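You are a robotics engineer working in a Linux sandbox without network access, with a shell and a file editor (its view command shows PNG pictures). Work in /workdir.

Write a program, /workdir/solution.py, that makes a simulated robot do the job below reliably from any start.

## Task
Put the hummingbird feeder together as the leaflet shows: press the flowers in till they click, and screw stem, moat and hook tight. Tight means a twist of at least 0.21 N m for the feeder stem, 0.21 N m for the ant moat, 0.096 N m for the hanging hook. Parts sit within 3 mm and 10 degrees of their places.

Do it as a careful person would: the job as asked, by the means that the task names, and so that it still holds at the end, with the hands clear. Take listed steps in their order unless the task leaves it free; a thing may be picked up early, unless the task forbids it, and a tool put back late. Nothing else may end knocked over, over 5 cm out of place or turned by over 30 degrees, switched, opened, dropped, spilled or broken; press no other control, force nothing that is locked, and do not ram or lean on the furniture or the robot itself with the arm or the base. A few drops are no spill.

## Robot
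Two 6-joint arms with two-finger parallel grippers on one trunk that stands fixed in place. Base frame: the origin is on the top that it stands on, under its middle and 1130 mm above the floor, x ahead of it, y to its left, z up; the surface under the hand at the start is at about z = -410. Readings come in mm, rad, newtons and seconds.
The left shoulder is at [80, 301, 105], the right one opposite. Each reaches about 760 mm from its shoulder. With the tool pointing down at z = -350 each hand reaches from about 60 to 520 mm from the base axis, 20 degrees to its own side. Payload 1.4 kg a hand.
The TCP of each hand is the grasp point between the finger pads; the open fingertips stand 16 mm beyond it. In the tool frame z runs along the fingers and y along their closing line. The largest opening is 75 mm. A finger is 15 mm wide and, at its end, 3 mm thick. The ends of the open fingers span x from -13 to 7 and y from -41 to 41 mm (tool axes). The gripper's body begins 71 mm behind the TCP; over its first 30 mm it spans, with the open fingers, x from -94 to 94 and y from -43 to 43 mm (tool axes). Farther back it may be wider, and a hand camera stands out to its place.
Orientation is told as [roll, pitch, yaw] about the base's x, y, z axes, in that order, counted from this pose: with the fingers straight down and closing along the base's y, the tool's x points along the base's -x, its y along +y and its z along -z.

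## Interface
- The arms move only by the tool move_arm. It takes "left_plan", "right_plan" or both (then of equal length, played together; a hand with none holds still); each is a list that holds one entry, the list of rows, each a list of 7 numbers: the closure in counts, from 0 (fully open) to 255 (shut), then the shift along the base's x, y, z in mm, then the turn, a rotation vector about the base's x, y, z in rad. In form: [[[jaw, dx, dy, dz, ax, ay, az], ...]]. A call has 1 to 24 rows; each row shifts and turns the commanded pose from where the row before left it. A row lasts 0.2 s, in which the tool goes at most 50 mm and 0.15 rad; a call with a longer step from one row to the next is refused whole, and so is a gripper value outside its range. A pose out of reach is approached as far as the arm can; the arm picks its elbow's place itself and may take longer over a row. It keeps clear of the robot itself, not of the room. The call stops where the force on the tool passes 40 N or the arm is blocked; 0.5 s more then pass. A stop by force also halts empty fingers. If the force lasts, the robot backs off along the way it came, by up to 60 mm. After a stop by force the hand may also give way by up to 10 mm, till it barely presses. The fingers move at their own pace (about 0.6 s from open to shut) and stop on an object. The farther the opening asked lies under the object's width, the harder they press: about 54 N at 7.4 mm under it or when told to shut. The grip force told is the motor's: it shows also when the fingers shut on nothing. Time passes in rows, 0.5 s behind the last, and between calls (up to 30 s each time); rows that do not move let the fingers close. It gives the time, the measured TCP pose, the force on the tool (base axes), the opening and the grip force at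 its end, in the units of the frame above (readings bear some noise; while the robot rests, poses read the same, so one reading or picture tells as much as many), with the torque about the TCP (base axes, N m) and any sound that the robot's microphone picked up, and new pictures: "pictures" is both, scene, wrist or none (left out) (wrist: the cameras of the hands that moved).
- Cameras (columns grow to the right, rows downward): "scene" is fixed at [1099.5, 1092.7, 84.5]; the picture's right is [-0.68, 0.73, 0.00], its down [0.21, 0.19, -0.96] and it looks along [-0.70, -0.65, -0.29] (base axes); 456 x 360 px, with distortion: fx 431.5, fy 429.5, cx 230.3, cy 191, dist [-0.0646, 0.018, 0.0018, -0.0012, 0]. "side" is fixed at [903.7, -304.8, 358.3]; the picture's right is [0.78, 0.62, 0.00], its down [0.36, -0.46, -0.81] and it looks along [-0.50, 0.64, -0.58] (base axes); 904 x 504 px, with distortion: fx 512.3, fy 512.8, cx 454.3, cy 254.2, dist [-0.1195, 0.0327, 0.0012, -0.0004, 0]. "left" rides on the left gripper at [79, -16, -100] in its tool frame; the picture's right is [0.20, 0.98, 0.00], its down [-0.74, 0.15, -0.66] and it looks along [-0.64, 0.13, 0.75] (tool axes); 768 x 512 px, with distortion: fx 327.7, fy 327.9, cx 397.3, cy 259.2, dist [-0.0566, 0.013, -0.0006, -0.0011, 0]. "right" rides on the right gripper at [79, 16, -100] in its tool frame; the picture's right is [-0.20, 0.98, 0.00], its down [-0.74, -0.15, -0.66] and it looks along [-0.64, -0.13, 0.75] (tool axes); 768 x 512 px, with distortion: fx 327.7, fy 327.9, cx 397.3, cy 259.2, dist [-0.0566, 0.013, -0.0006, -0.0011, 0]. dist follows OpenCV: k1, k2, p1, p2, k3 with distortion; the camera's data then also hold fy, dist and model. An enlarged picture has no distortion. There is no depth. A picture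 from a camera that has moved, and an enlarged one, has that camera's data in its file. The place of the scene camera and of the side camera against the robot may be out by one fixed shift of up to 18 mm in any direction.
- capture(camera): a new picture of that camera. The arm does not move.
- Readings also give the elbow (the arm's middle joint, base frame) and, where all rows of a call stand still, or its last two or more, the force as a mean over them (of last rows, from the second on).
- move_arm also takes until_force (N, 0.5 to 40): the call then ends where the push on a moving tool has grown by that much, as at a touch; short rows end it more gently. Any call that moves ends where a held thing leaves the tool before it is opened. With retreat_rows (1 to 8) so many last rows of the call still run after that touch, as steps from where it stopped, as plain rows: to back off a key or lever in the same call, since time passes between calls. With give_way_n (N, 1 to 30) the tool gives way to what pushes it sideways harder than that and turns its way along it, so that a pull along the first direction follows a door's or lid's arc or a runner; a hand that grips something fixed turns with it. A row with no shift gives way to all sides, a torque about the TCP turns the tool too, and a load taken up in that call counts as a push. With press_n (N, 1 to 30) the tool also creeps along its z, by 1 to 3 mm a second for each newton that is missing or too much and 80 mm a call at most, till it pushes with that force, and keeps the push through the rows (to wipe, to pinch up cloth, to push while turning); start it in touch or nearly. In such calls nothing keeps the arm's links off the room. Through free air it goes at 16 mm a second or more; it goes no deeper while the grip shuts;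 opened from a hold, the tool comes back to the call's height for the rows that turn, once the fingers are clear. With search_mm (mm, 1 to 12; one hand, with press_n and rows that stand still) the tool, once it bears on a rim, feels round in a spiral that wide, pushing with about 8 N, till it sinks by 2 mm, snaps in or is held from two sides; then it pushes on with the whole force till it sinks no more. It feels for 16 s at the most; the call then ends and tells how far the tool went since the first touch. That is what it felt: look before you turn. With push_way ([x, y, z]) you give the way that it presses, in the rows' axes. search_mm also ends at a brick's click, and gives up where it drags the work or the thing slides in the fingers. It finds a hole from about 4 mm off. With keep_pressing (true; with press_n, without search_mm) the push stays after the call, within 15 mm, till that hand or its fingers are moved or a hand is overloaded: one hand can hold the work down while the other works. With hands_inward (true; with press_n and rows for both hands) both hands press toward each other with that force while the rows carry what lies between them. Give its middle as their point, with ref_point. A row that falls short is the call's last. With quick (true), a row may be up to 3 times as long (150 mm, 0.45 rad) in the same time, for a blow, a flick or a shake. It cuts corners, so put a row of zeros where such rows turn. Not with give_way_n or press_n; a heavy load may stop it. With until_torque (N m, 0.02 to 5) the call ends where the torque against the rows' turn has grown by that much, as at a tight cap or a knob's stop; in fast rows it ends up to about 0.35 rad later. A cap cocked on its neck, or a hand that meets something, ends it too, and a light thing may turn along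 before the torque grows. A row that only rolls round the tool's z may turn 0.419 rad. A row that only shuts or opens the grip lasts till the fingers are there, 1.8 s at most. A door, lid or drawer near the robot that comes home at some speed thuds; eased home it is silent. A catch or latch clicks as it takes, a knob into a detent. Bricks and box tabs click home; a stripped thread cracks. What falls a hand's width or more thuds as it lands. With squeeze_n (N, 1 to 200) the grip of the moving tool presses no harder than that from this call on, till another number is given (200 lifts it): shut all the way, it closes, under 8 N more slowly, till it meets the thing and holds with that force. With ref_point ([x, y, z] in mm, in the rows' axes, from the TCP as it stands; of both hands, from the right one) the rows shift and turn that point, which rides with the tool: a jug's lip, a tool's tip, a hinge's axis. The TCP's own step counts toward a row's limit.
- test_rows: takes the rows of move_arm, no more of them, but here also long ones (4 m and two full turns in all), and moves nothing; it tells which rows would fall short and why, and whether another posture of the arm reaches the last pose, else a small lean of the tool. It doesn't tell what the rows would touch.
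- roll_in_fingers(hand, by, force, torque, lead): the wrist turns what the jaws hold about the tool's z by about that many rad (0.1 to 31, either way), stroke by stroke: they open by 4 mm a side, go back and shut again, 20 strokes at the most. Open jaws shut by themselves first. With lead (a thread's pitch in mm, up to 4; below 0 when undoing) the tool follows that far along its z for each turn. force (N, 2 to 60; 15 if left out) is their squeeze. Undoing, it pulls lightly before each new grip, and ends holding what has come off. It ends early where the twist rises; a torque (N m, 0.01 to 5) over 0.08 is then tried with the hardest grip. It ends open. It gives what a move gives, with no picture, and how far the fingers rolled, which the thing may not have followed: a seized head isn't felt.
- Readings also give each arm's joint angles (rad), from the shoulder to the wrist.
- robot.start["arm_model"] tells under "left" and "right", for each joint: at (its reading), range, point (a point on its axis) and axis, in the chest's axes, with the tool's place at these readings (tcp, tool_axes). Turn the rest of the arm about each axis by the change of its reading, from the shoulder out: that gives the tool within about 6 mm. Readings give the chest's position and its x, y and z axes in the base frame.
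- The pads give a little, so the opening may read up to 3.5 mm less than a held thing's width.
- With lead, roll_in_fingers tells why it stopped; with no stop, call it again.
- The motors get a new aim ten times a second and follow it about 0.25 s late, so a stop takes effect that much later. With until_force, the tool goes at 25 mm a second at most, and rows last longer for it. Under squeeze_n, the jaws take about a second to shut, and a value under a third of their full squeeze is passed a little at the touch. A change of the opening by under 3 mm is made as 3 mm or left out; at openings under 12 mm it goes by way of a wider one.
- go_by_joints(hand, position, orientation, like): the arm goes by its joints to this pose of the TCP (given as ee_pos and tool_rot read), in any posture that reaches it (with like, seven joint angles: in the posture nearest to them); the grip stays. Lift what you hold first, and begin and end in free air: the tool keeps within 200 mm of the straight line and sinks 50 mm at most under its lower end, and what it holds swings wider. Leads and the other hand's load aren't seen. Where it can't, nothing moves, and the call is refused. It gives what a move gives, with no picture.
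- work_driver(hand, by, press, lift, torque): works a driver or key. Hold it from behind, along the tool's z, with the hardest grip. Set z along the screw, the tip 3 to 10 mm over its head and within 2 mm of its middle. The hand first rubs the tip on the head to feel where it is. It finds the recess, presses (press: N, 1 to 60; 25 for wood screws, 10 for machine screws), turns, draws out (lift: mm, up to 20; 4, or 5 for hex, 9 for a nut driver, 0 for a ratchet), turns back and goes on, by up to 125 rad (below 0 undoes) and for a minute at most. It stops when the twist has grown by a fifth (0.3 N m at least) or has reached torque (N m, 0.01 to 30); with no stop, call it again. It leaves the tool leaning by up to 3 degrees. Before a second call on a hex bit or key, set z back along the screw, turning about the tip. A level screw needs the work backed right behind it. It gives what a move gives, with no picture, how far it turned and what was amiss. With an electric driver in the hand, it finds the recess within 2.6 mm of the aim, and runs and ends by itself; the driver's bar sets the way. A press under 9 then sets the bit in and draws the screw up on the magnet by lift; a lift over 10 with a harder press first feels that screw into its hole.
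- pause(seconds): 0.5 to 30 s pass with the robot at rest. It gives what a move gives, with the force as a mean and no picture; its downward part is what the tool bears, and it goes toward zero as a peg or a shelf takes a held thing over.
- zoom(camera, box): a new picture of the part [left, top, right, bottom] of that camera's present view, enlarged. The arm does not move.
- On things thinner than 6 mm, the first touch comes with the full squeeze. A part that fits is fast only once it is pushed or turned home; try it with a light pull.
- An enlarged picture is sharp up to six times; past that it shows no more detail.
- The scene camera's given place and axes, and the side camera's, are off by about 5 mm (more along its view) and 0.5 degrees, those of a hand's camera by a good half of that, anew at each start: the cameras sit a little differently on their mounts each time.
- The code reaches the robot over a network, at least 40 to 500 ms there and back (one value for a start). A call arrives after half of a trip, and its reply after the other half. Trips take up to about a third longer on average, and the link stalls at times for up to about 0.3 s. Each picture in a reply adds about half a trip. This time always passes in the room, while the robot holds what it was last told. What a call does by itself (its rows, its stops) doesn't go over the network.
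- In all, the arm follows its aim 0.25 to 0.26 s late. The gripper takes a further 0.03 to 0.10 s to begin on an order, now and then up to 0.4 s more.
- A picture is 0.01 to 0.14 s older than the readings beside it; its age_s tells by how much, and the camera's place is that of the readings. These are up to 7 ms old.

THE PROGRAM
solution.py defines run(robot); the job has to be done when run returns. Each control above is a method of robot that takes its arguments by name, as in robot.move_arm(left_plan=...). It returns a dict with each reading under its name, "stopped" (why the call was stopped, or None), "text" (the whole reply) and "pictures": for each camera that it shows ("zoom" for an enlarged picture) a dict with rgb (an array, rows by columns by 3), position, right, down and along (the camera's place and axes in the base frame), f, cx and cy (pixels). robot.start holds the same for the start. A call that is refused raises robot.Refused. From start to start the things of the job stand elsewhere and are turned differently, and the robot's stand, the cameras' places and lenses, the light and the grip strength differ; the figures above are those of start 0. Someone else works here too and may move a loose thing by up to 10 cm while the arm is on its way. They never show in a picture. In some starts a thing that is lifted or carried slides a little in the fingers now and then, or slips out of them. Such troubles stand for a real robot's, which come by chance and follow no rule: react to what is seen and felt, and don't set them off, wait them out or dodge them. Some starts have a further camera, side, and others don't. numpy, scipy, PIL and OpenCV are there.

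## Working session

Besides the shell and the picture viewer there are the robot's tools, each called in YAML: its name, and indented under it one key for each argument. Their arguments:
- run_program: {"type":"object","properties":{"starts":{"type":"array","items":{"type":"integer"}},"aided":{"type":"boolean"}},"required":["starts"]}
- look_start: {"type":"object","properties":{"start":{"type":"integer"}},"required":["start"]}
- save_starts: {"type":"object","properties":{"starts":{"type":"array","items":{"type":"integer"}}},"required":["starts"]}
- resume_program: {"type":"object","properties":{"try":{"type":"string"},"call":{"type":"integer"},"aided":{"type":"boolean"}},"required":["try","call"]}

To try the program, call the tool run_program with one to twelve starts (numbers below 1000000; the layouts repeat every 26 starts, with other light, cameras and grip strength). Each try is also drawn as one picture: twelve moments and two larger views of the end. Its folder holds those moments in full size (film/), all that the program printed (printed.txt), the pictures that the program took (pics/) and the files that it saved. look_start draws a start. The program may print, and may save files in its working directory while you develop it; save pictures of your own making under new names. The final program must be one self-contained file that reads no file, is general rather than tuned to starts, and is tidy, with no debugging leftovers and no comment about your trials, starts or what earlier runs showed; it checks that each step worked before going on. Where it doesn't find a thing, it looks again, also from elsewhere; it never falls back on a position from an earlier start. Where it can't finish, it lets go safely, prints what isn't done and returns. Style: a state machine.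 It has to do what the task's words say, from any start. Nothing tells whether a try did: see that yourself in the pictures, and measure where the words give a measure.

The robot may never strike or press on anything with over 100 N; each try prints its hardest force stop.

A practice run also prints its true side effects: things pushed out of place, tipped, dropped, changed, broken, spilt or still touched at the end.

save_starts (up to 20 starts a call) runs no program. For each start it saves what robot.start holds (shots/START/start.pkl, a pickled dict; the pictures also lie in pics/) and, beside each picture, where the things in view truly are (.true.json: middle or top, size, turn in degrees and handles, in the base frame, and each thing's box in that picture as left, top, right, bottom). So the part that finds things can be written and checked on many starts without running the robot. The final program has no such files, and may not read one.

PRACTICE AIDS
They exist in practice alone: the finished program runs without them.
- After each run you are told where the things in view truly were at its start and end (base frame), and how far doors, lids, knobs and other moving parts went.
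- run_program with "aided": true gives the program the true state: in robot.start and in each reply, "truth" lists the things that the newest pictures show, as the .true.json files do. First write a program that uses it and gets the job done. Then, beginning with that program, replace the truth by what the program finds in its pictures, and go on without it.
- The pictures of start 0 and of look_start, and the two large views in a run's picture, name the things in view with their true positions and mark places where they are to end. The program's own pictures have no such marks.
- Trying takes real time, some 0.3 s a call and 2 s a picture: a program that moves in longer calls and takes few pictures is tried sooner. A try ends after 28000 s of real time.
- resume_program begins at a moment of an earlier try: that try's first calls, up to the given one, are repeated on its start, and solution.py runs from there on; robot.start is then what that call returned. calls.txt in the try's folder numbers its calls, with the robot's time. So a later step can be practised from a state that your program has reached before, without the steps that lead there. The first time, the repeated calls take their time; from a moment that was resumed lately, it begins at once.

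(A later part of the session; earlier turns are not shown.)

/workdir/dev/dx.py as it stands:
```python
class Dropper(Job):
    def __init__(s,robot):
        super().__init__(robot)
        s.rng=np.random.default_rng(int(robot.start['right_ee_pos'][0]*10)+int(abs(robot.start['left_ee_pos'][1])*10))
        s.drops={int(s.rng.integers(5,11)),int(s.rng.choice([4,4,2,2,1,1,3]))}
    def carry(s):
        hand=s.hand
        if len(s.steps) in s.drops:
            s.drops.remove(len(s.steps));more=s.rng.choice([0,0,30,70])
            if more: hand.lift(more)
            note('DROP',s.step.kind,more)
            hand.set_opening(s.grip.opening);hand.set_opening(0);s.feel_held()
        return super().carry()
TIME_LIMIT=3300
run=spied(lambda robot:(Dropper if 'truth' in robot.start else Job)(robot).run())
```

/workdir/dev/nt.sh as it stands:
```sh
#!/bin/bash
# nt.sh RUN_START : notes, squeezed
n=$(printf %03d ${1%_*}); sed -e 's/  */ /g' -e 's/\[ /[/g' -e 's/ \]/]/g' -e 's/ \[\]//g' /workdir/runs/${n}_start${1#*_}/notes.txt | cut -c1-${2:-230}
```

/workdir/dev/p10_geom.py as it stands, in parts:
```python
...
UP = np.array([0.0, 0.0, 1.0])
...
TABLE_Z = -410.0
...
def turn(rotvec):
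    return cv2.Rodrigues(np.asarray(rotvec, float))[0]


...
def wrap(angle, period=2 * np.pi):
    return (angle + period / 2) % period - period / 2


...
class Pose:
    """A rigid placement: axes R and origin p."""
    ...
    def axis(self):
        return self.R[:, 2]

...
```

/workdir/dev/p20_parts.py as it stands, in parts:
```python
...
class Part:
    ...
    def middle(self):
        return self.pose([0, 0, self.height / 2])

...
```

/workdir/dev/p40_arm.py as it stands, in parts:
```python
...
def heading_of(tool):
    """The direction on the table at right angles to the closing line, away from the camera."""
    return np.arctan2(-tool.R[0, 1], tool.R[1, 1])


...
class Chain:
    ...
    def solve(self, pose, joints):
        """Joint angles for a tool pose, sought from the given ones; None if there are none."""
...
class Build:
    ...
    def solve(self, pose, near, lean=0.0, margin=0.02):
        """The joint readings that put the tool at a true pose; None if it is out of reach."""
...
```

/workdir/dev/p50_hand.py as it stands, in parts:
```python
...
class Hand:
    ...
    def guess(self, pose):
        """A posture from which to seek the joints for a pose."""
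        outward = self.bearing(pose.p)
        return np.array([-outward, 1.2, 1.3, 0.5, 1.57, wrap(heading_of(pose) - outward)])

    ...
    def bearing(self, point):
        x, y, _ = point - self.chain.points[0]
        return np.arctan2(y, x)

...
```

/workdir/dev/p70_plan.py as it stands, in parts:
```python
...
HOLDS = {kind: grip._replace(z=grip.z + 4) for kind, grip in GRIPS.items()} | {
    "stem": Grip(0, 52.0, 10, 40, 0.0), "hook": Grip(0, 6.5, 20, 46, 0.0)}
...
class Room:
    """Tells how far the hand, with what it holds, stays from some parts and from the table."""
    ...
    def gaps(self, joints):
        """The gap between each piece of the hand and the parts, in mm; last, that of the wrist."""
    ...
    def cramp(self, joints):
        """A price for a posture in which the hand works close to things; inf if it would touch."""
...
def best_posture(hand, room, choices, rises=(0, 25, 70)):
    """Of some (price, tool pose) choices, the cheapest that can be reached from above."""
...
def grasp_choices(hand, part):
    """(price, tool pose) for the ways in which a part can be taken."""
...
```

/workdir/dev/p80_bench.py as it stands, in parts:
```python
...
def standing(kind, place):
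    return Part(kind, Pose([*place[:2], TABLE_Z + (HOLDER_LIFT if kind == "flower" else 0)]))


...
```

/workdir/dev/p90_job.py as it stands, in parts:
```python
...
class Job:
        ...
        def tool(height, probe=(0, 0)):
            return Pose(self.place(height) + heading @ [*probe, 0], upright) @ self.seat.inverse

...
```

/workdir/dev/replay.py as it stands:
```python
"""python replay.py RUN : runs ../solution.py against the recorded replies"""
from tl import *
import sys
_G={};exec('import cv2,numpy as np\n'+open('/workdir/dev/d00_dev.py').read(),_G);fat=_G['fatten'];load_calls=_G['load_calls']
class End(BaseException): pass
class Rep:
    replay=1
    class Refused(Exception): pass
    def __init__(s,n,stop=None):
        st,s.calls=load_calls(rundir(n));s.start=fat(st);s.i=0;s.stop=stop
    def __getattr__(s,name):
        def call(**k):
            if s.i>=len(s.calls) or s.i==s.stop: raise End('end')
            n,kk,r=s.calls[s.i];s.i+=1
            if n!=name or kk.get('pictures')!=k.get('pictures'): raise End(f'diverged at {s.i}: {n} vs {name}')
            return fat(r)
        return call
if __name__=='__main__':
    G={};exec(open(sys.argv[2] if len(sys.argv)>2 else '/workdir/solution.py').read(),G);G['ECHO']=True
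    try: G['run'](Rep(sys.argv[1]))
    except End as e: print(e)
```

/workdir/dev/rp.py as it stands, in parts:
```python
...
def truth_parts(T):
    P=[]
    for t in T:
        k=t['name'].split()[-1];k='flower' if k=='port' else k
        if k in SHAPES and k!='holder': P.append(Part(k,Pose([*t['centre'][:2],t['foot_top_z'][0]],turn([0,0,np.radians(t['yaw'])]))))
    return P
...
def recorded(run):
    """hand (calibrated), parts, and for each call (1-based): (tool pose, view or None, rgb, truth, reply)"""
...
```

```bash
cd /workdir/dev; mkdir -p old/v26; cp p*.py dx.py old/v26/; cat > t9.py <<'E'
from rp import *
import io,contextlib,collections
def case(run,i,kind,foot,centre,tilt):
    with contextlib.redirect_stdout(io.StringIO()): H,P,C,get=recorded(run)
    T=truth_parts(C[i][3]);az=np.arctan2(centre[1]-foot[1],centre[0]-foot[0])
    p=Part(kind,Pose(np.array(foot)+UP*TABLE_Z,turn(UP*az)@turn([0,np.radians(tilt),0])@turn(UP*np.pi/2)))
    others=[q for q in T if np.linalg.norm(q.middle[:2]-centre)>25 and (q.kind!=kind or kind=='flower')]
    others+=[standing('socket',q.pose.p) for q in truth_parts(C[47][3]) if q.kind=='flower']
    return H,p,others
CASES=[('26_153',921,'hook',(552.2,413.9,16.7),(558,400),104),('26_15',1049,'hook',(445.7,363.8,7.8),(423,383),55),('26_15',1049,'hook',(445.7,363.8,3),(423,383),72),('26_140',400,'flower',(424.8,458,3),(416,472),54)]
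if __name__=='__main__':
  for c in CASES:
    H,p,others=case(*c);room=Room(H,others,HOLDS[p.kind].opening);print(c,'az',np.degrees(wrap(np.arctan2(p.pose.axis[1],p.pose.axis[0])-H.bearing(p.pose.p))).round(),sorted({o.kind for o in others}))
    print(best_posture(H,room,grasp_choices(H,p)))
    out=collections.defaultdict(list)
    for price,pose in grasp_choices(H,p):
        j=H.build.solve(pose,H.guess(pose),margin=0.12);y=round(np.degrees(wrap(heading_of(pose)-H.bearing(pose.p)))/5)*5;t=round(np.degrees(np.arcsin(-pose.R[2,0])))
        if j is None: continue
        g=room.gaps(j);tool=H.build.tool(j)
        out[round(np.degrees(heading_of(pose)))].append('%d:%s'%(t,'ok' if np.isfinite(room.cramp(j)) else 'T' if tool(np.vstack(room.pieces[1:5]))[:,2].min()<TABLE_Z else 'f%.0f'%g[1:3].min() if g[1:3].min()<1.5 else 'r%d'%np.argmin(np.where(np.isin(np.arange(len(g)),[1,2]),99,g)) if np.delete(g,[1,2]).min()<5 else 'x'))
    for y,v in out.items(): print('  ',y-round(np.degrees(H.bearing(p.pose.p))),' '.join(v))
E
python t9.py; ./nt.sh 26_151 200 | awk -F'[][]' '($2>=625 && $2<=665)' | grep -v " down " | head -40
```

```text
('26_153', 921, 'hook', (552.2, 413.9, 16.7), (558, 400), 104) az -80.0 ['cover', 'dish', 'flower', 'guard', 'moat', 'ring', 'shade', 'socket', 'stem']
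None
('26_15', 1049, 'hook', (445.7, 363.8, 7.8), (423, 383), 55) az 130.0 ['cover', 'dish', 'flower', 'guard', 'moat', 'ring', 'shade', 'socket', 'stem']
None
   -61 -10:f-1 -5:f-0 0:f0 5:f1 10:r0 15:r0 20:r0 25:r0 30:r0 35:f1 40:f1 45:f1 50:f1 55:f1 60:f0
   -49 -10:f-2 -5:f-2 0:f-2 5:f-2 10:f-1 15:f0 20:f1 25:f1 30:f1 35:f0 40:f-0 45:f-1 50:f-1 55:f-1 60:f-1
   -38 -5:f-2 0:f-2 5:f-2 10:f-2 15:f-1 20:f-1 25:f-1 30:f-1 35:f-1 40:f-1 45:f-1 50:f-2 55:f-2 60:f-2
('26_15', 1049, 'hook', (445.7, 363.8, 3), (423, 383), 72) az 130.0 ['cover', 'dish', 'flower', 'guard', 'moat', 'ring', 'shade', 'socket', 'stem']
None
   -61 -10:f-3 -5:f-2 0:f-0 5:f0 10:f1 15:r0 20:r0 25:f1 30:f1 35:f1 40:f1 45:f1 50:f1 55:f1 60:T
   -49 -10:f-3 -5:f-3 0:f-3 5:f-3 10:f-2 15:f-1 20:f1 25:f1 30:f1 35:f-0 40:f-0 45:f-1 50:f-1 55:f-2 60:T
   -38 -5:f-2 0:f-2 5:f-2 10:f-2 15:f-2 20:f-1 25:f-1 30:f-1 35:f-1 40:f-1 45:f-1 50:f-1 55:f-1 60:T
('26_140', 400, 'flower', (424.8, 458, 3), (416, 472), 54) az 99.0 ['cover', 'dish', 'flower', 'guard', 'hook', 'moat', 'ring', 'shade', 'socket', 'stem']
None
   88 -20:f-1 -15:f-1 -10:f-1 -5:f-1 0:f-1 5:f-1 10:f-1 15:f-1 20:f-1 25:f-1 30:f-1 35:f-1 40:f-1 45:f-1 50:f-1
   99 -30:f-1 -25:f-0 -20:f-0 -15:f-1 -10:f-1 -5:f-1 0:f-1 5:f-1 10:f-1 15:f-1 20:f-1 25:f-1 30:f-1 35:f-1 40:f-1
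   111 -35:f-1 -30:f-1 -25:f-1 -20:f-1 -15:f-1 -10:f-1 -5:f-1 0:f-1 5:f-1 10:f-1 15:f-0 20:f-0
   -92 -25:f-1 -20:f-1 -15:f-1 -10:f-1 -5:f-1 0:f-1 5:f-1 10:f-1 15:f-1 20:f-1 25:f-1 30:f-1 35:f-1
   -81 -20:f-1 -15:f-1 -10:f-1 -5:f-1 0:f-1 5:f-1 10:f-1 15:f-1 20:f-0 25:f-0 30:f0 35:f0 40:f0 45:f0 50:f0 55:f0
   -69 -15:f-0 -10:f-1 -5:f-1 0:f-0 5:f-0 10:f-0 15:f-0 20:f0 25:f0 30:f-0 35:f-0 40:f-0 45:f-0 50:f-1 55:f-1 60:f-1
[627] votes moat 0.76 [263. -8. -380.]
[627] attitude moat 0.7487791 [256.49 -13.62 34.29] 148.49 T(274 -7 z-1 y105 t149)
[627] == CHOOSE moat
[627] == APPROACH moat
[631] tumbled [0.97 0.73 0.79] 0.94
[631] look 80 [0.97 0.73 0.79] -43.23 yaw 46.96 tilt -10.00 T(274 -7 z-1 y105 t149)
[633] tumbled [-0.75 -0.06 1.07] 0.92
[633] look 25 [-0.75 -0.06 1.07] -43.23 yaw 51.42 tilt -15.00 T(274 -7 z-1 y105 t149)
[633] == GRASP moat
[635] at grasp [0.36 -0.67 -0.13] T(274 -7 z-1 y105 t149)
[636] closed 46.40 T(273 -6 z-1 y105 t149)
[638] held 3 1.00 [-0.04 -0.24 -0.01] [0.03 -0.06] T(274 -7 z40 y105 t150) [257.74 -14.28 78.43]
[638] == SET_DOWN moat
[639] ! ['heard: thud', 'stopped in row 9 (left hand): the held thing left the tool; the commanded pose is now the measured one']
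[639] SETBACK the arm was stopped on its way
[639] == RECOVER moat
[640] LOST T(382 -6 z0 y77 t0) [303.44 21.94 135.68]
[643] == CHOOSE moat
[643] == SEEK moat
[654] == CHOOSE moat
[654] == APPROACH moat
[659] look 80 [0.29 -1.52 -0.03] -0.00 yaw -74.88 tilt -0.00 T(382 -6 z0 y77 t0)
[661] look 25 [-0.11 0.21 1.16] -0.00 yaw -74.88 tilt -0.00 T(382 -6 z0 y77 t0)
[661] == GRASP moat
[663] at grasp [0.64 -0.28 -1.22] T(382 -6 z0 y77 t0)
[664] closed 45.60 T(382 -6 z0 y76 t0)
```

```bash
cd /workdir/dev; ls; wc -l p[0-9]*.py d00_dev.py dv.py dx.py; cat mk.sh; cat d00_dev.py; cat dv.py; cat dx.py
```

```text
an32.py
ct.py
d00_dev.py
dd.py
dv.py
dv9.py
dx.py
ed.py
found24.pkl
hd.py
ins.py
lt.py
lt2.py
mk.sh
nt.sh
old
p10_geom.py
p20_parts.py
p25_steps.py
p30_vision.py
p35_tumbled.py
p40_arm.py
p50_hand.py
p60_survey.py
p70_plan.py
p80_bench.py
p90_job.py
pics.py
prof.py
replay.py
rp.py
sv.py
t1.py
t2.py
t3.py
t4.py
t5.py
t6.pkl
t6.py
t7.py
t8.py
t9.py
tb.py
tl.py
vt.py
  105 p10_geom.py
  182 p20_parts.py
    9 p25_steps.py
  301 p30_vision.py
  119 p35_tumbled.py
  154 p40_arm.py
  198 p50_hand.py
   96 p60_survey.py
  180 p70_plan.py
  141 p80_bench.py
  493 p90_job.py
   64 d00_dev.py
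    1 dv.py
   15 dx.py
 2058 total
#!/bin/bash
cd /workdir/dev; cat p[0-9][0-9]_*.py d00_dev.py "$@" > ../solution.py

import pickle,traceback,time,sys,base64,zlib
np.set_printoptions(precision=2,suppress=True,linewidth=200)
NOTES=[];CALLS=[]
def note(*a):
    t=f"[{len(CALLS)}] "+" ".join(f"{x:.2f}" if isinstance(x,float) else str(x) for x in a);NOTES.append(t)
    if ECHO: print(t)
ECHO=False
def slim(r):
    r=dict(r)
    if r.get('pictures'): r['pictures']={k:dict(v,rgb=None) for k,v in r['pictures'].items()}
    return r
RESUME=None
def fatten(r):
    r=dict(r)
    if r.get('pictures'): r['pictures']={k:dict(v,rgb=(cv2.imread(v['rgb']) if isinstance(v['rgb'],str) else cv2.imdecode(np.frombuffer(v['rgb'],np.uint8),1))[:,:,::-1].copy()) for k,v in r['pictures'].items()}
    return r
def load_calls(d):
    import glob,os
    st,calls,*parent=pickle.load(open(d+'/calls.pkl','rb'))
    if parent:
        k=0
        if parent[0]:
            st,old=load_calls('/workdir/runs/'+parent[0][0]);k=parent[0][1];calls[:k]=old[:k]
        else:
            for c,v in st['pictures'].items(): v['rgb']=d+'/pics/000_%s.png'%c
        F=[f for f in sorted(glob.glob(d+'/pics/*.png'),key=lambda f:int(os.path.basename(f).split('_')[0])) if not os.path.basename(f).startswith('000_')]
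        P=[v for c in calls[k:] for v in c[2].get('pictures',{}).values()]
        assert len(F)==len(P),(len(F),len(P))
        for f,v in zip(F,P): v['rgb']=f
    return st,calls
class Spy:
    def __init__(s,robot):
        s.robot=robot;s.start=robot.start;s.Refused=robot.Refused;s.old=[]
        if RESUME and not getattr(type(robot),'replay',0):
            st,calls=load_calls('/workdir/runs/'+RESUME[0]);s.start=fatten(st);s.old=calls[:RESUME[1]]
        s.truth=s.start.get('truth')
    def __getattr__(s,name):
        def call(**k):
            if len(CALLS)<len(s.old):
                n,kk,r=s.old[len(CALLS)];r=fatten(r)
                if n!=name or kk!=k: NOTES.append('[%d] DIFFERS'%len(CALLS))
                k=kk
            else: r=getattr(s.robot,name)(**k)
            CALLS.append((name,k,slim(r)))
            if r.get('truth'): s.truth=r['truth'];TRUTH.clear();TRUTH.update(enumerate(r['truth']))
            odd=[l[:150] for l in r.get('text','').split('\n') if (l.startswith(('stopped','heard')) or 'out of reach' in l) and 'as much as was asked' not in l]
            if odd: note('!',odd)
            return r
        return call
def spied(fn):
    def run(robot):
        spy=Spy(robot)
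        try: fn(spy)
        except Exception: note(traceback.format_exc());print(NOTES[-1][-1200:])
        if not getattr(type(robot),'replay',0):
            import resource;note('cpu',time.process_time(),'MB',resource.getrusage(0).ru_maxrss//1000);pickle.dump((slim(spy.start),CALLS,RESUME),open('calls.pkl','wb'));open('notes.txt','w').write("\n".join(NOTES)+"\n")
    return run
TRUTH={}
def truth(part):
    T=[t for t in TRUTH.values() if t['name'].split()[-1]==('port' if part.kind=='flower' else part.kind)]
    if not T: return ''
    t=min(T,key=lambda t:np.linalg.norm(np.array(t['centre'][:2])-part.pose.p[:2]))
    return "T(%d %d z%d y%d t%d)"%(*t['centre'][:2],np.mean(t['foot_top_z'])+410-(59 if part.kind=='hook' else part.height)/2+0.5,t['yaw'],t['tilt'])
run=spied(run)
class Dropper(Job):
    def __init__(s,robot):
        super().__init__(robot)
        s.rng=np.random.default_rng(int(robot.start['right_ee_pos'][0]*10)+int(abs(robot.start['left_ee_pos'][1])*10))
        s.drops={int(s.rng.integers(5,11)),int(s.rng.choice([4,4,2,2,1,1,3]))}
    def carry(s):
        hand=s.hand
        if len(s.steps) in s.drops:
            s.drops.remove(len(s.steps));more=s.rng.choice([0,0,30,70])
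            if more: hand.lift(more)
            note('DROP',s.step.kind,more)
            hand.set_opening(s.grip.opening);hand.set_opening(0);s.feel_held()
        return super().carry()
TIME_LIMIT=3300
run=spied(lambda robot:(Dropper if 'truth' in robot.start else Job)(robot).run())
```

```bash
cd /workdir/dev; cat p90_job.py
```

```text
# ---------------------------------------------------------------- the job

State = enum.Enum("State", "SURVEY CHOOSE SEEK APPROACH GRASP SET_DOWN CARRY INSERT PRESS RELEASE "
                           "SCREW TIGHTEN CHECK RECOVER FINISH GIVE_UP END")

SETBACKS = 14                              # how many a step may meet with
TIME_LIMIT = 6000.0                        # seconds for the whole job
STROKE = 1.7                               # how far the hand rolls to either side, in rad
# Where to try next (mm along and across the heading) when a part does not go in.
PROBES = [(0, 0), (0, 0), (1.3, 0), (-1.3, 0), (0, 1.3), (0, -1.3), (2.5, 0.6), (-2.5, -0.6)]


class Job:
    """The state machine. Each state is a method that returns the next state."""

    def __init__(self, robot):
        self.robot = robot
        self.hand = Hand(robot)
        self.bench = None
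        self.steps = list(STEPS)
        self.ports = list(PORTS)
        self.part = None                   # the part that the step is about
        self.seat = None                   # how it sits in the fingers, while it is carried
        self.grip = None
        self.grasp_at = None
        self.turned = None                 # how far it has been screwed, once it is on its stud
        self.idle_twists = []
        self.seated = False
        self.setbacks = 0
        self.complaint = "the time is up"

    def run(self):
        park_right_arm(self.robot)
        state = State.SURVEY
        while state is not State.END:
            note("==", state.name, self.part and self.part.kind)
            try:
                state = getattr(self, state.name.lower())()
            except (Setback, self.robot.Refused) as setback:
                note("SETBACK", setback)
                self.complaint = str(setback)
                self.setbacks += 1
                state = State.END if state in (State.FINISH, State.GIVE_UP) else State.RECOVER
            if state is not State.END and (self.setbacks > SETBACKS or self.hand.clock > TIME_LIMIT):
                state = State.GIVE_UP
        if self.steps:
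            print(f"Not done: {', '.join(step.kind for step in self.steps)} ({self.complaint}).")
        else:
            print("The feeder is put together.")

    # ------------------------------------------------ helpers

    @property
    def step(self):
        return self.steps[0]

    @property
    def holding(self):
        return self.hand.closure > 250 and -4 < self.hand.opening - self.grip.width < 3 \
            and self.hand.opening > 1.2

    @property
    def well_held(self):
        """Whether the part sits straight enough in the fingers to be fitted."""
        kind = self.part.kind
        return angle_between(self.seat.axis, -UP) < (0.65 if kind in ("flower", "shade") else 0.4) \
            and (kind == "flower" or self.grip is GRIPS[kind])

    def place(self, height):
        """Where the part's foot belongs when it is at a height over the dish's."""
        feeder = self.bench.feeder
        if self.step.kind != "flower":
            return feeder[0].pose(UP * height)
        cover = next(part for part in feeder if part.kind == "cover")
        return cover.pose(self.ports[0]) + UP * (height - self.step.entry)

    def travel(self, pose):
        """Takes the hand, with what it carries, to a pose in free air."""
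        hand = self.hand
        if hand.off(pose.shifted(UP * (hand.pose.p[2] - pose.p[2]))) > 12:
            load = self.seat and Part(self.part.kind, self.seat)
            room = Room(hand, self.bench.obstacles, hand.opening, load)
            hand.go(room.route(pose.shifted(UP * 9), self.bench.floor))
        hand.come_down(pose)

    def views_from(self, outlooks):
        """Views from those outlooks that can be reached, which are varied after a setback."""
        hand, views = self.hand, []
        swing = self.setbacks % 5 * (-1) ** self.setbacks
        hand.set_opening(75)
        for bearing, distance, z, yaw, tilt in outlooks:
            pose = outlook_pose(hand, (bearing + 2 * swing, distance, z, yaw + 6 * swing, tilt))
            path = Room(hand, self.bench.things, hand.opening).route(pose, self.bench.floor)
            if path:
                hand.go(path + path[-1:] * 4)
                views.append(hand.look())
        return views

    def see_held(self, view):
        """Learns how the part sits in the fingers.

        A picture hardly tells its depth in them, so that is kept unless it has plainly slid.
        """
        self.feel_held()
        part, tool, best = self.part, self.hand.pose, None
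        spin = 0.1 if part.kind in ("flower", "cover") else 0.01
        for slack, shift, tilt in ((3, np.array([1.5, 1.5, 0.05]), 0.012), (12, 8.0, 0.15)):
            if best is None or best.share < 0.8:
                part.pose = tool @ self.seat
                result = fit(view, [part], self.bench.things, slack, shift, tilt, spin)
                note("   held", slack, result.share, (tool @ self.seat).step_to(result.pose)[:3], np.degrees((tool @ self.seat).step_to(result.pose)[3:5]), truth(part), result.pose.p - UP * TABLE_Z)
                if best is None or result.share > best.share + 0.12:
                    best = result
        if best.good:
            self.seat = tool.inverse @ best.pose
        part.pose = tool @ self.seat
        return best.good

    def see_fitted(self):
        """Whether the part is seen at its place on the feeder."""
        hand, bench, part = self.hand, self.bench, self.part
        for rise in (0, 30):
            hand.lift(rise)
            view = hand.look()
            bench.see_feeder(view)
            trial = copy.copy(part)
            result = measure(view, trial, but(bench.things, part), 0, 0.05, 0.03)
            note("check", result.share, trial.pose.p - part.pose.p, np.degrees(trial.pose.axis[:2]), spot(view, [part], 3)[1], truth(part), truth(bench.feeder[0]))
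            if result.good:
                if part.kind in ("ring", "flower"):
                    part.pose = Pose((trial if part.kind == "ring" else part).pose.p, trial.pose.levelled().R)
                return True
        return spot(view, [part], 3)[1] > 0.1

    def feel_held(self):
        if not self.holding:
            raise Setback(f"the {self.part.kind} has slipped out of the fingers")

    def roll(self, first, last, stride, lead=0.0):
        """The postures that roll the upright hand about the part from one heading to another."""
        headings = np.linspace(first, last, int(abs(last - first) / stride) + 2)
        return self.hand.through(self.hand.goal, [
            grasp_pose(self.part, heading, 0).shifted(UP * lead * (heading - first) / 2 / np.pi)
            for heading in headings])

    def stroke_ends(self):
        """The heading of the hand now, and at the start and at the end of a stroke."""
        outward = self.hand.bearing(self.part.pose.p)
        start = STROKE
        if self.part.kind == "hook":
            start -= (outward + STROKE - self.part.pose.spin) % np.pi
        return (outward + wrap(heading_of(self.hand.pose) - outward), outward + start,
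                outward - STROKE + 0.06)

    def let_go(self):
        self.hand.relax()
        self.hand.set_opening(self.grip.opening if self.grip else 75)
        self.seat = None

    def get_clear(self):
        if self.bench:
            self.hand.lift(min(60, self.bench.top + 80 - self.hand.pose.p[2]))

    # ------------------------------------------------ states

    def survey(self):
        self.bench = Bench(*survey(self.hand))
        note("bench", [(p.kind, truth(p)) for p in self.bench.things], [p.kind for p in self.bench.unseen])
        return State.CHOOSE

    def choose(self):
        """Picks the part for the next step; one that has gone missing is sought first."""
        if not self.steps:
            return State.FINISH
        parts, missing = ([part for part in group if part.kind == self.step.kind]
                          for group in (self.bench.loose, self.bench.unseen))
        if not parts or (missing and self.setbacks % 3 == 1):
            return State.SEEK
        self.part = min(parts, key=lambda part: (
            part.tries, not self.bench.lies_on_feeder(part), not part.upright, part.pose.p[0]))
        self.part.tries += 1
        self.grip = grip_for(self.part)
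        return State.APPROACH

    def seek(self):
        """Looks all over the table, and from close by where the part was last or seems to be."""
        hand, bench = self.hand, self.bench
        part = [part for part in bench.unseen if part.kind == self.step.kind][-1]
        maybe_upright = not part.small or self.setbacks % 2
        overview = self.views_from(OVERVIEW)
        if maybe_upright and part.kind != "flower" and bench.seek(overview, part.kind):
            return State.CHOOSE
        for _ in range(3):
            place = part.pose.p
            views = self.views_from(outlooks_round(hand, place, max(-270, bench.top + 45)))
            if not part.small and bench.seek(views, part.kind):
                return State.CHOOSE
            centre = stray_colour(views + overview, part, bench.things, bench.top + 20)
            if centre is None:
                break
            if np.linalg.norm((centre - place)[:2]) < 70:
                if bench.seek_fallen(views, part, centre):
                    return State.CHOOSE
                break
            part.pose = standing(part.kind, centre).pose
        raise Setback(f"the {part.kind} is not in sight")

    def approach(self):
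        """Brings the open hand over the part, looking at it from high up and then from close by."""
        hand, bench, part = self.hand, self.bench, self.part
        hand.set_opening(self.grip.opening)
        rise, pose = 80, None
        for _ in range(6):
            if rise == 80 or pose is None:
                room = Room(hand, but(bench.obstacles, part), self.grip.opening)
                pose = best_posture(hand, room, grasp_choices(hand, part))
                if pose is None:
                    raise Setback(f"the hand cannot get at the {part.kind}")
            self.travel(pose.shifted(UP * min(rise, 130 * -pose.axis[2] - 25)))
            before, view = part.pose, hand.look()
            if part not in bench.see_loose(view, before.p):
                bench.lose(part)
                raise Setback(f"the {part.kind} is not where it was")
            by_wire = self.grip is GRIPS["hook"]
            if by_wire:
                find_spin(hand.look_closer(view, part.middle, 40), part)
            shift = part.pose.p - before.p
            note("look", rise, shift, np.degrees(part.pose.spin), "yaw", np.degrees(wrap(heading_of(pose) - hand.bearing(pose.p))), "tilt", np.degrees(np.arcsin(-pose.R[2, 0])), truth(part))
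            askew = by_wire and abs(wrap(heading_of(pose) - part.pose.spin, np.pi)) > 0.65
            if np.linalg.norm(shift) > (25 if rise == 80 else 6) or (askew and rise < 80):
                rise = 80
            elif rise == 80:
                rise, pose = 25, None
            else:
                self.grasp_at = pose.shifted(shift)
                return State.GRASP
        raise Setback(f"the {part.kind} does not keep its place")

    def grasp(self):
        """Takes the part, lifts it and sees how it sits in the fingers."""
        hand, part = self.hand, self.part
        hand.settle(self.grasp_at.shifted(UP * 11), 1.2)
        hand.move(self.grasp_at, 4)
        note("at grasp", hand.pose.step_to(self.grasp_at)[:3], truth(part))
        if hand.pose.p[2] - self.grasp_at.p[2] > 7:
            raise Setback(f"something keeps the fingers from the {part.kind}")
        hand.set_opening(0)
        note("closed", hand.opening, truth(part))
        if not self.holding:
            raise Setback(f"the fingers missed the {part.kind}")
        if part.kind == "cover":
            part.show_ports()
        if self.grip is GRIPS["hook"]:
            part.pose = Pose(part.pose.p, turn(UP * heading_of(hand.pose)))
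        seat, hold = hand.pose.inverse @ part.pose, UP * self.grip.z
        if not part.upright:                   # the jaws have squared it, and they centre it
            seat = seat.turned(turn_onto(seat.axis, unit(seat.axis * [1, 0, 1])), seat(hold))
        self.seat = seat.shifted((self.grasp_at.inverse(part.pose(hold)) - seat(hold)) * [0, 1, 0])
        self.bench.loose.remove(part)
        self.hand.lift(45)
        seen = self.see_held(hand.look())
        return State.CARRY if self.well_held and (seen or not part.small) else State.SET_DOWN

    def set_down(self):
        """Puts a badly held part down within easy reach, as upright as may be, to take it anew."""
        hand, bench, part = self.hand, self.bench, self.part
        room = Room(hand, bench.obstacles, self.grip.opening)
        pose = best_posture(hand, room, rest_choices(hand, Part(part.kind, self.seat), bench.obstacles))
        if pose is None:
            raise Setback(f"there is no room to set the {part.kind} down")
        self.travel(pose.shifted(UP * 15))
        self.feel_held()
        for depth in (-1, 2, 5):
            hand.move(pose.shifted(-UP * depth), 2)
            note("  set", depth, (hand.pose @ self.seat).p - UP * TABLE_Z, np.degrees(angle_between((hand.pose @ self.seat).axis, UP)), "tilt", np.degrees(np.arcsin(-pose.R[2, 0])), truth(part))
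            if hand.pose.p[2] > pose.p[2] - depth + 1.5:
                break
        part.pose = hand.pose @ self.seat
        self.let_go()
        if angle_between(part.pose.axis, UP) < part.tipping:
            part.pose = Pose([*part.pose.p[:2], TABLE_Z], part.pose.levelled().R)
            bench.loose.append(part)
        else:
            bench.lose(part)
        self.setbacks += 1
        self.complaint = f"the {part.kind} cannot be held straight"
        hand.lift(60)
        note("  left", truth(part))
        return State.CHOOSE

    def carry(self):
        """Brings the part over its place and finds the feeder there."""
        hand, bench, step = self.hand, self.bench, self.step
        near = [part for part in bench.things if step.kind != "flower" or part.kind != "cover"]
        room = Room(hand, near, self.grip.width + 8)
        for aside in ((0, 0, 0), (0, 0, 0), (30, 90, 20), (30, -90, 20)):
            place = self.place(step.home)
            pose = best_posture(hand, room, place_choices(hand, self.seat, Pose(place)))
            if pose is None:
                raise Setback(f"the hand cannot bring the {step.kind} to its place")
            self.travel(pose.shifted(UP * (bench.top + 22 - place[2]) + aside))
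            view = hand.look()
            self.see_held(view)
            if bench.see_feeder(view, [self.part]) and np.linalg.norm(self.place(step.home) - place) < 15:
                return State.INSERT
        raise Setback("the feeder is not where it was")

    def insert(self):
        """Lowers the part till it bears, and tries again close by if it did not go in."""
        hand, bench, step, part = self.hand, self.bench, self.step, self.part
        upright = part.pose.levelled().R
        heading = turn(UP * heading_of(hand.pose))
        hand.sounds = ""

        def tool(height, probe=(0, 0)):
            return Pose(self.place(height) + heading @ [*probe, 0], upright) @ self.seat.inverse

        for probe in PROBES:
            hand.come_down(tool(step.entry + 9))
            view, before = hand.look(), self.place(0)
            self.see_held(view)
            bench.see_feeder(view, [part])
            if np.linalg.norm(self.place(0) - before) > 10:
                raise Setback("the feeder is not where it was")
            if part.small:
                view = hand.look_closer(view, self.place(step.entry + 4), 20)
                bench.see_feeder(view, [part], close=True)
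            hand.settle(tool(step.entry + 2, probe), 0.6)
            for height in np.linspace(step.entry - 2.5, step.rest - 4, int(step.entry - step.rest) // 4 + 2):
                hand.move(tool(height, probe), 2)
                part.pose = hand.pose @ self.seat
                reached = part.pose.p[2] - self.place(0)[2]
                note("  lower", probe, height, part.pose.p - self.place(0), truth(part), hand.sounds)
                if reached > height + 2.3:
                    break
            self.feel_held()
            if step.rest - 5 < reached < min(step.rest + 3.5, (step.rest + step.entry) / 2):
                return State.PRESS if step.kind == "flower" else State.RELEASE
            hand.relax()
            if abs(reached - step.entry) < 6:      # it bore on the rim, which tells its depth
                self.seat = hand.pose.inverse @ part.pose.shifted(UP * 0.8 * (step.entry - reached))
        raise Setback(f"the {part.kind} does not go in")

    def press(self):
        """Presses a flower in till it clicks."""
        hand = self.hand
        hand.relax()
        joints = hand.joints
        for force in (10, 15, 20, 25, 30, 34, 38, 48):
            if "snap" not in hand.sounds:
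                hand.follow([joints] * 3, press=force)
                note("  press", force, (hand.pose @ self.seat).p - self.place(0), truth(self.part), hand.sounds)
        hand.follow([joints] * 2)
        if "snap" not in hand.sounds:
            raise Setback("the flower does not click")
        return State.RELEASE

    def release(self):
        """Leaves the part on the feeder."""
        part = self.part
        part.pose = Pose(self.place(self.step.rest), part.pose.levelled().R)
        self.let_go()
        self.bench.feeder.append(part)
        self.hand.lift(45)
        if not self.step.twist:
            return State.CHECK
        self.turned, self.seated, self.idle_twists = 0.0, False, []
        return State.SCREW

    def screw(self):
        """Takes a new grip on the part and turns it by one stroke, or till it meets its seat."""
        hand, part = self.hand, self.part
        to_go = 2 * np.pi * (self.step.rest - self.step.home) / PITCH - self.turned
        if to_go < -6 * np.pi:
            raise Setback(f"the {part.kind} does not come to its seat")
        now, start, end = self.stroke_ends()
        pose = grasp_pose(part, start, 0)
        if hand.pose.p[2] > pose.p[2] + 15:
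            self.travel(pose.shifted(UP * 40))
        else:
            hand.go(self.roll(now, start, 0.135))
            hand.come_down(pose)
        view, before = hand.look(), part.pose.p
        if not self.bench.see_feeder(view) or np.linalg.norm(part.pose.p - before) > 10:
            raise Setback("the feeder is not where it was")
        self.bench.see_feeder(hand.look_closer(view, part.pose(UP * self.grip.z), 30), close=True)
        pose = grasp_pose(part, start, 0)
        hand.settle(pose, 1.0)
        hand.set_opening(0)
        note("regrip", hand.opening, hand.pose.step_to(pose)[:3], truth(part))
        if not self.holding:
            raise Setback(f"the fingers missed the {part.kind}")
        if self.seated:
            return State.TIGHTEN
        path = self.roll(start, end, 0.075 if to_go > 2.2 * np.pi else 0.05, PITCH)
        if not path:
            raise Setback("the hand cannot roll that far")
        hand.follow(path[:1] * 2, press=16, until_force=5)
        hand.follow(path[:1] * 2, press=16)
        for first in range(0, len(path), 24):
            if not self.seated:
                self.seated = not hand.follow(path[first:first + 24], press=16, until_torque=0.1)
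                self.idle_twists += [] if self.seated else [hand.twist]
                note("  stroke", self.seated, hand.twist, (hand.pose(PAD_END) - part.pose(UP * self.grip.z)), np.degrees(hand.pose.axis[:2]), truth(part), truth(self.bench.feeder[0]), hand.sounds)
        self.turned += start - self.stroke_ends()[0]
        hand.relax()
        part.pose = Pose(part.pose.p - UP * PITCH * (start - self.stroke_ends()[0]) / 2 / np.pi,
                         turn(UP * heading_of(hand.pose)))
        if self.seated:
            return State.TIGHTEN
        self.let_go()
        return State.SCREW

    def tighten(self):
        """Bears down, so that the dish does not turn along, and twists till it is tight."""
        hand, step = self.hand, self.step
        idle = np.clip(np.median(self.idle_twists or [0.05]), 0.02, 0.15)
        now, _, end = self.stroke_ends()
        path, twists = self.roll(now, min(now, max(end - 0.1, now - 0.9)), 0.025), []
        if not path:
            raise Setback("the hand cannot roll that far")
        hand.follow(path[:1] * 2, press=16)
        for joints in path:
            hand.follow([joints] * 2, press=30)
            twists.append(hand.twist - idle)
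            note("  tighten", twists[-1], (hand.joints - hand.aim)[5] * 1000, truth(self.part), truth(self.bench.feeder[0]), hand.sounds)
            twist = np.median(twists[-5:]) if len(twists) >= 5 else 0.0
            if twist > step.twist + 0.07 or (len(twists) >= 9 and twist < 0.04):
                break
        self.turned += now - self.stroke_ends()[0]
        hand.follow([hand.joints] * 2, press=30)
        hand.follow([hand.goal] * 2)
        self.part.pose = Pose(self.part.pose.p, turn(UP * heading_of(hand.pose)))
        self.let_go()
        if "crack" in hand.sounds:
            self.complaint = f"the thread of the {step.kind} has cracked"
            return State.GIVE_UP
        if twist <= step.twist + 0.07:
            self.seated = len(twists) < 9 or twist >= 0.04
            return State.SCREW
        note("tight after", self.turned / 2 / np.pi, "idle", idle)
        self.hand.lift(45)
        return State.CHECK

    def check(self):
        """Sees whether the part is at its place, and ticks the step off."""
        step, part = self.step, self.part
        part.pose = Pose(self.place(step.home), part.pose.R)
        if not self.see_fitted() and not step.twist:
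            self.bench.lose(part)
            raise Setback(f"the {part.kind} is not on the feeder")
        if part.kind == "flower":
            self.ports.pop(0)
        self.steps.pop(0)
        self.part, self.turned, self.setbacks = None, None, 0
        return State.CHOOSE

    def recover(self):
        """Gets clear after a setback and takes the step up again."""
        self.hand.relax()
        if self.bench is None:
            return State.SURVEY
        if self.seat and self.holding:
            self.get_clear()
            return State.CARRY if self.well_held and self.setbacks % 3 else State.SET_DOWN
        if self.seat:
            note("LOST", truth(self.part), self.hand.pose.p - UP * TABLE_Z)
            self.part.pose = self.hand.pose @ self.seat
            self.bench.lose(self.part)
        self.let_go()
        self.get_clear()
        if self.turned == 0 and (not self.see_fitted() or self.setbacks % 4 == 3):
            self.bench.lose(self.part)
            self.turned = None
        return State.CHOOSE if self.turned is None else State.SCREW

    def finish(self):
        self.travel(outlook_pose(self.hand, OVERVIEW[0]))
        return State.END

    def give_up(self):
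        """Sets down what the hand holds and gets clear."""
        if self.seat and self.holding:
            with contextlib.suppress(Setback):
                self.set_down()
        self.let_go()
        self.get_clear()
        return State.END


def run(robot):
    Job(robot).run()
```

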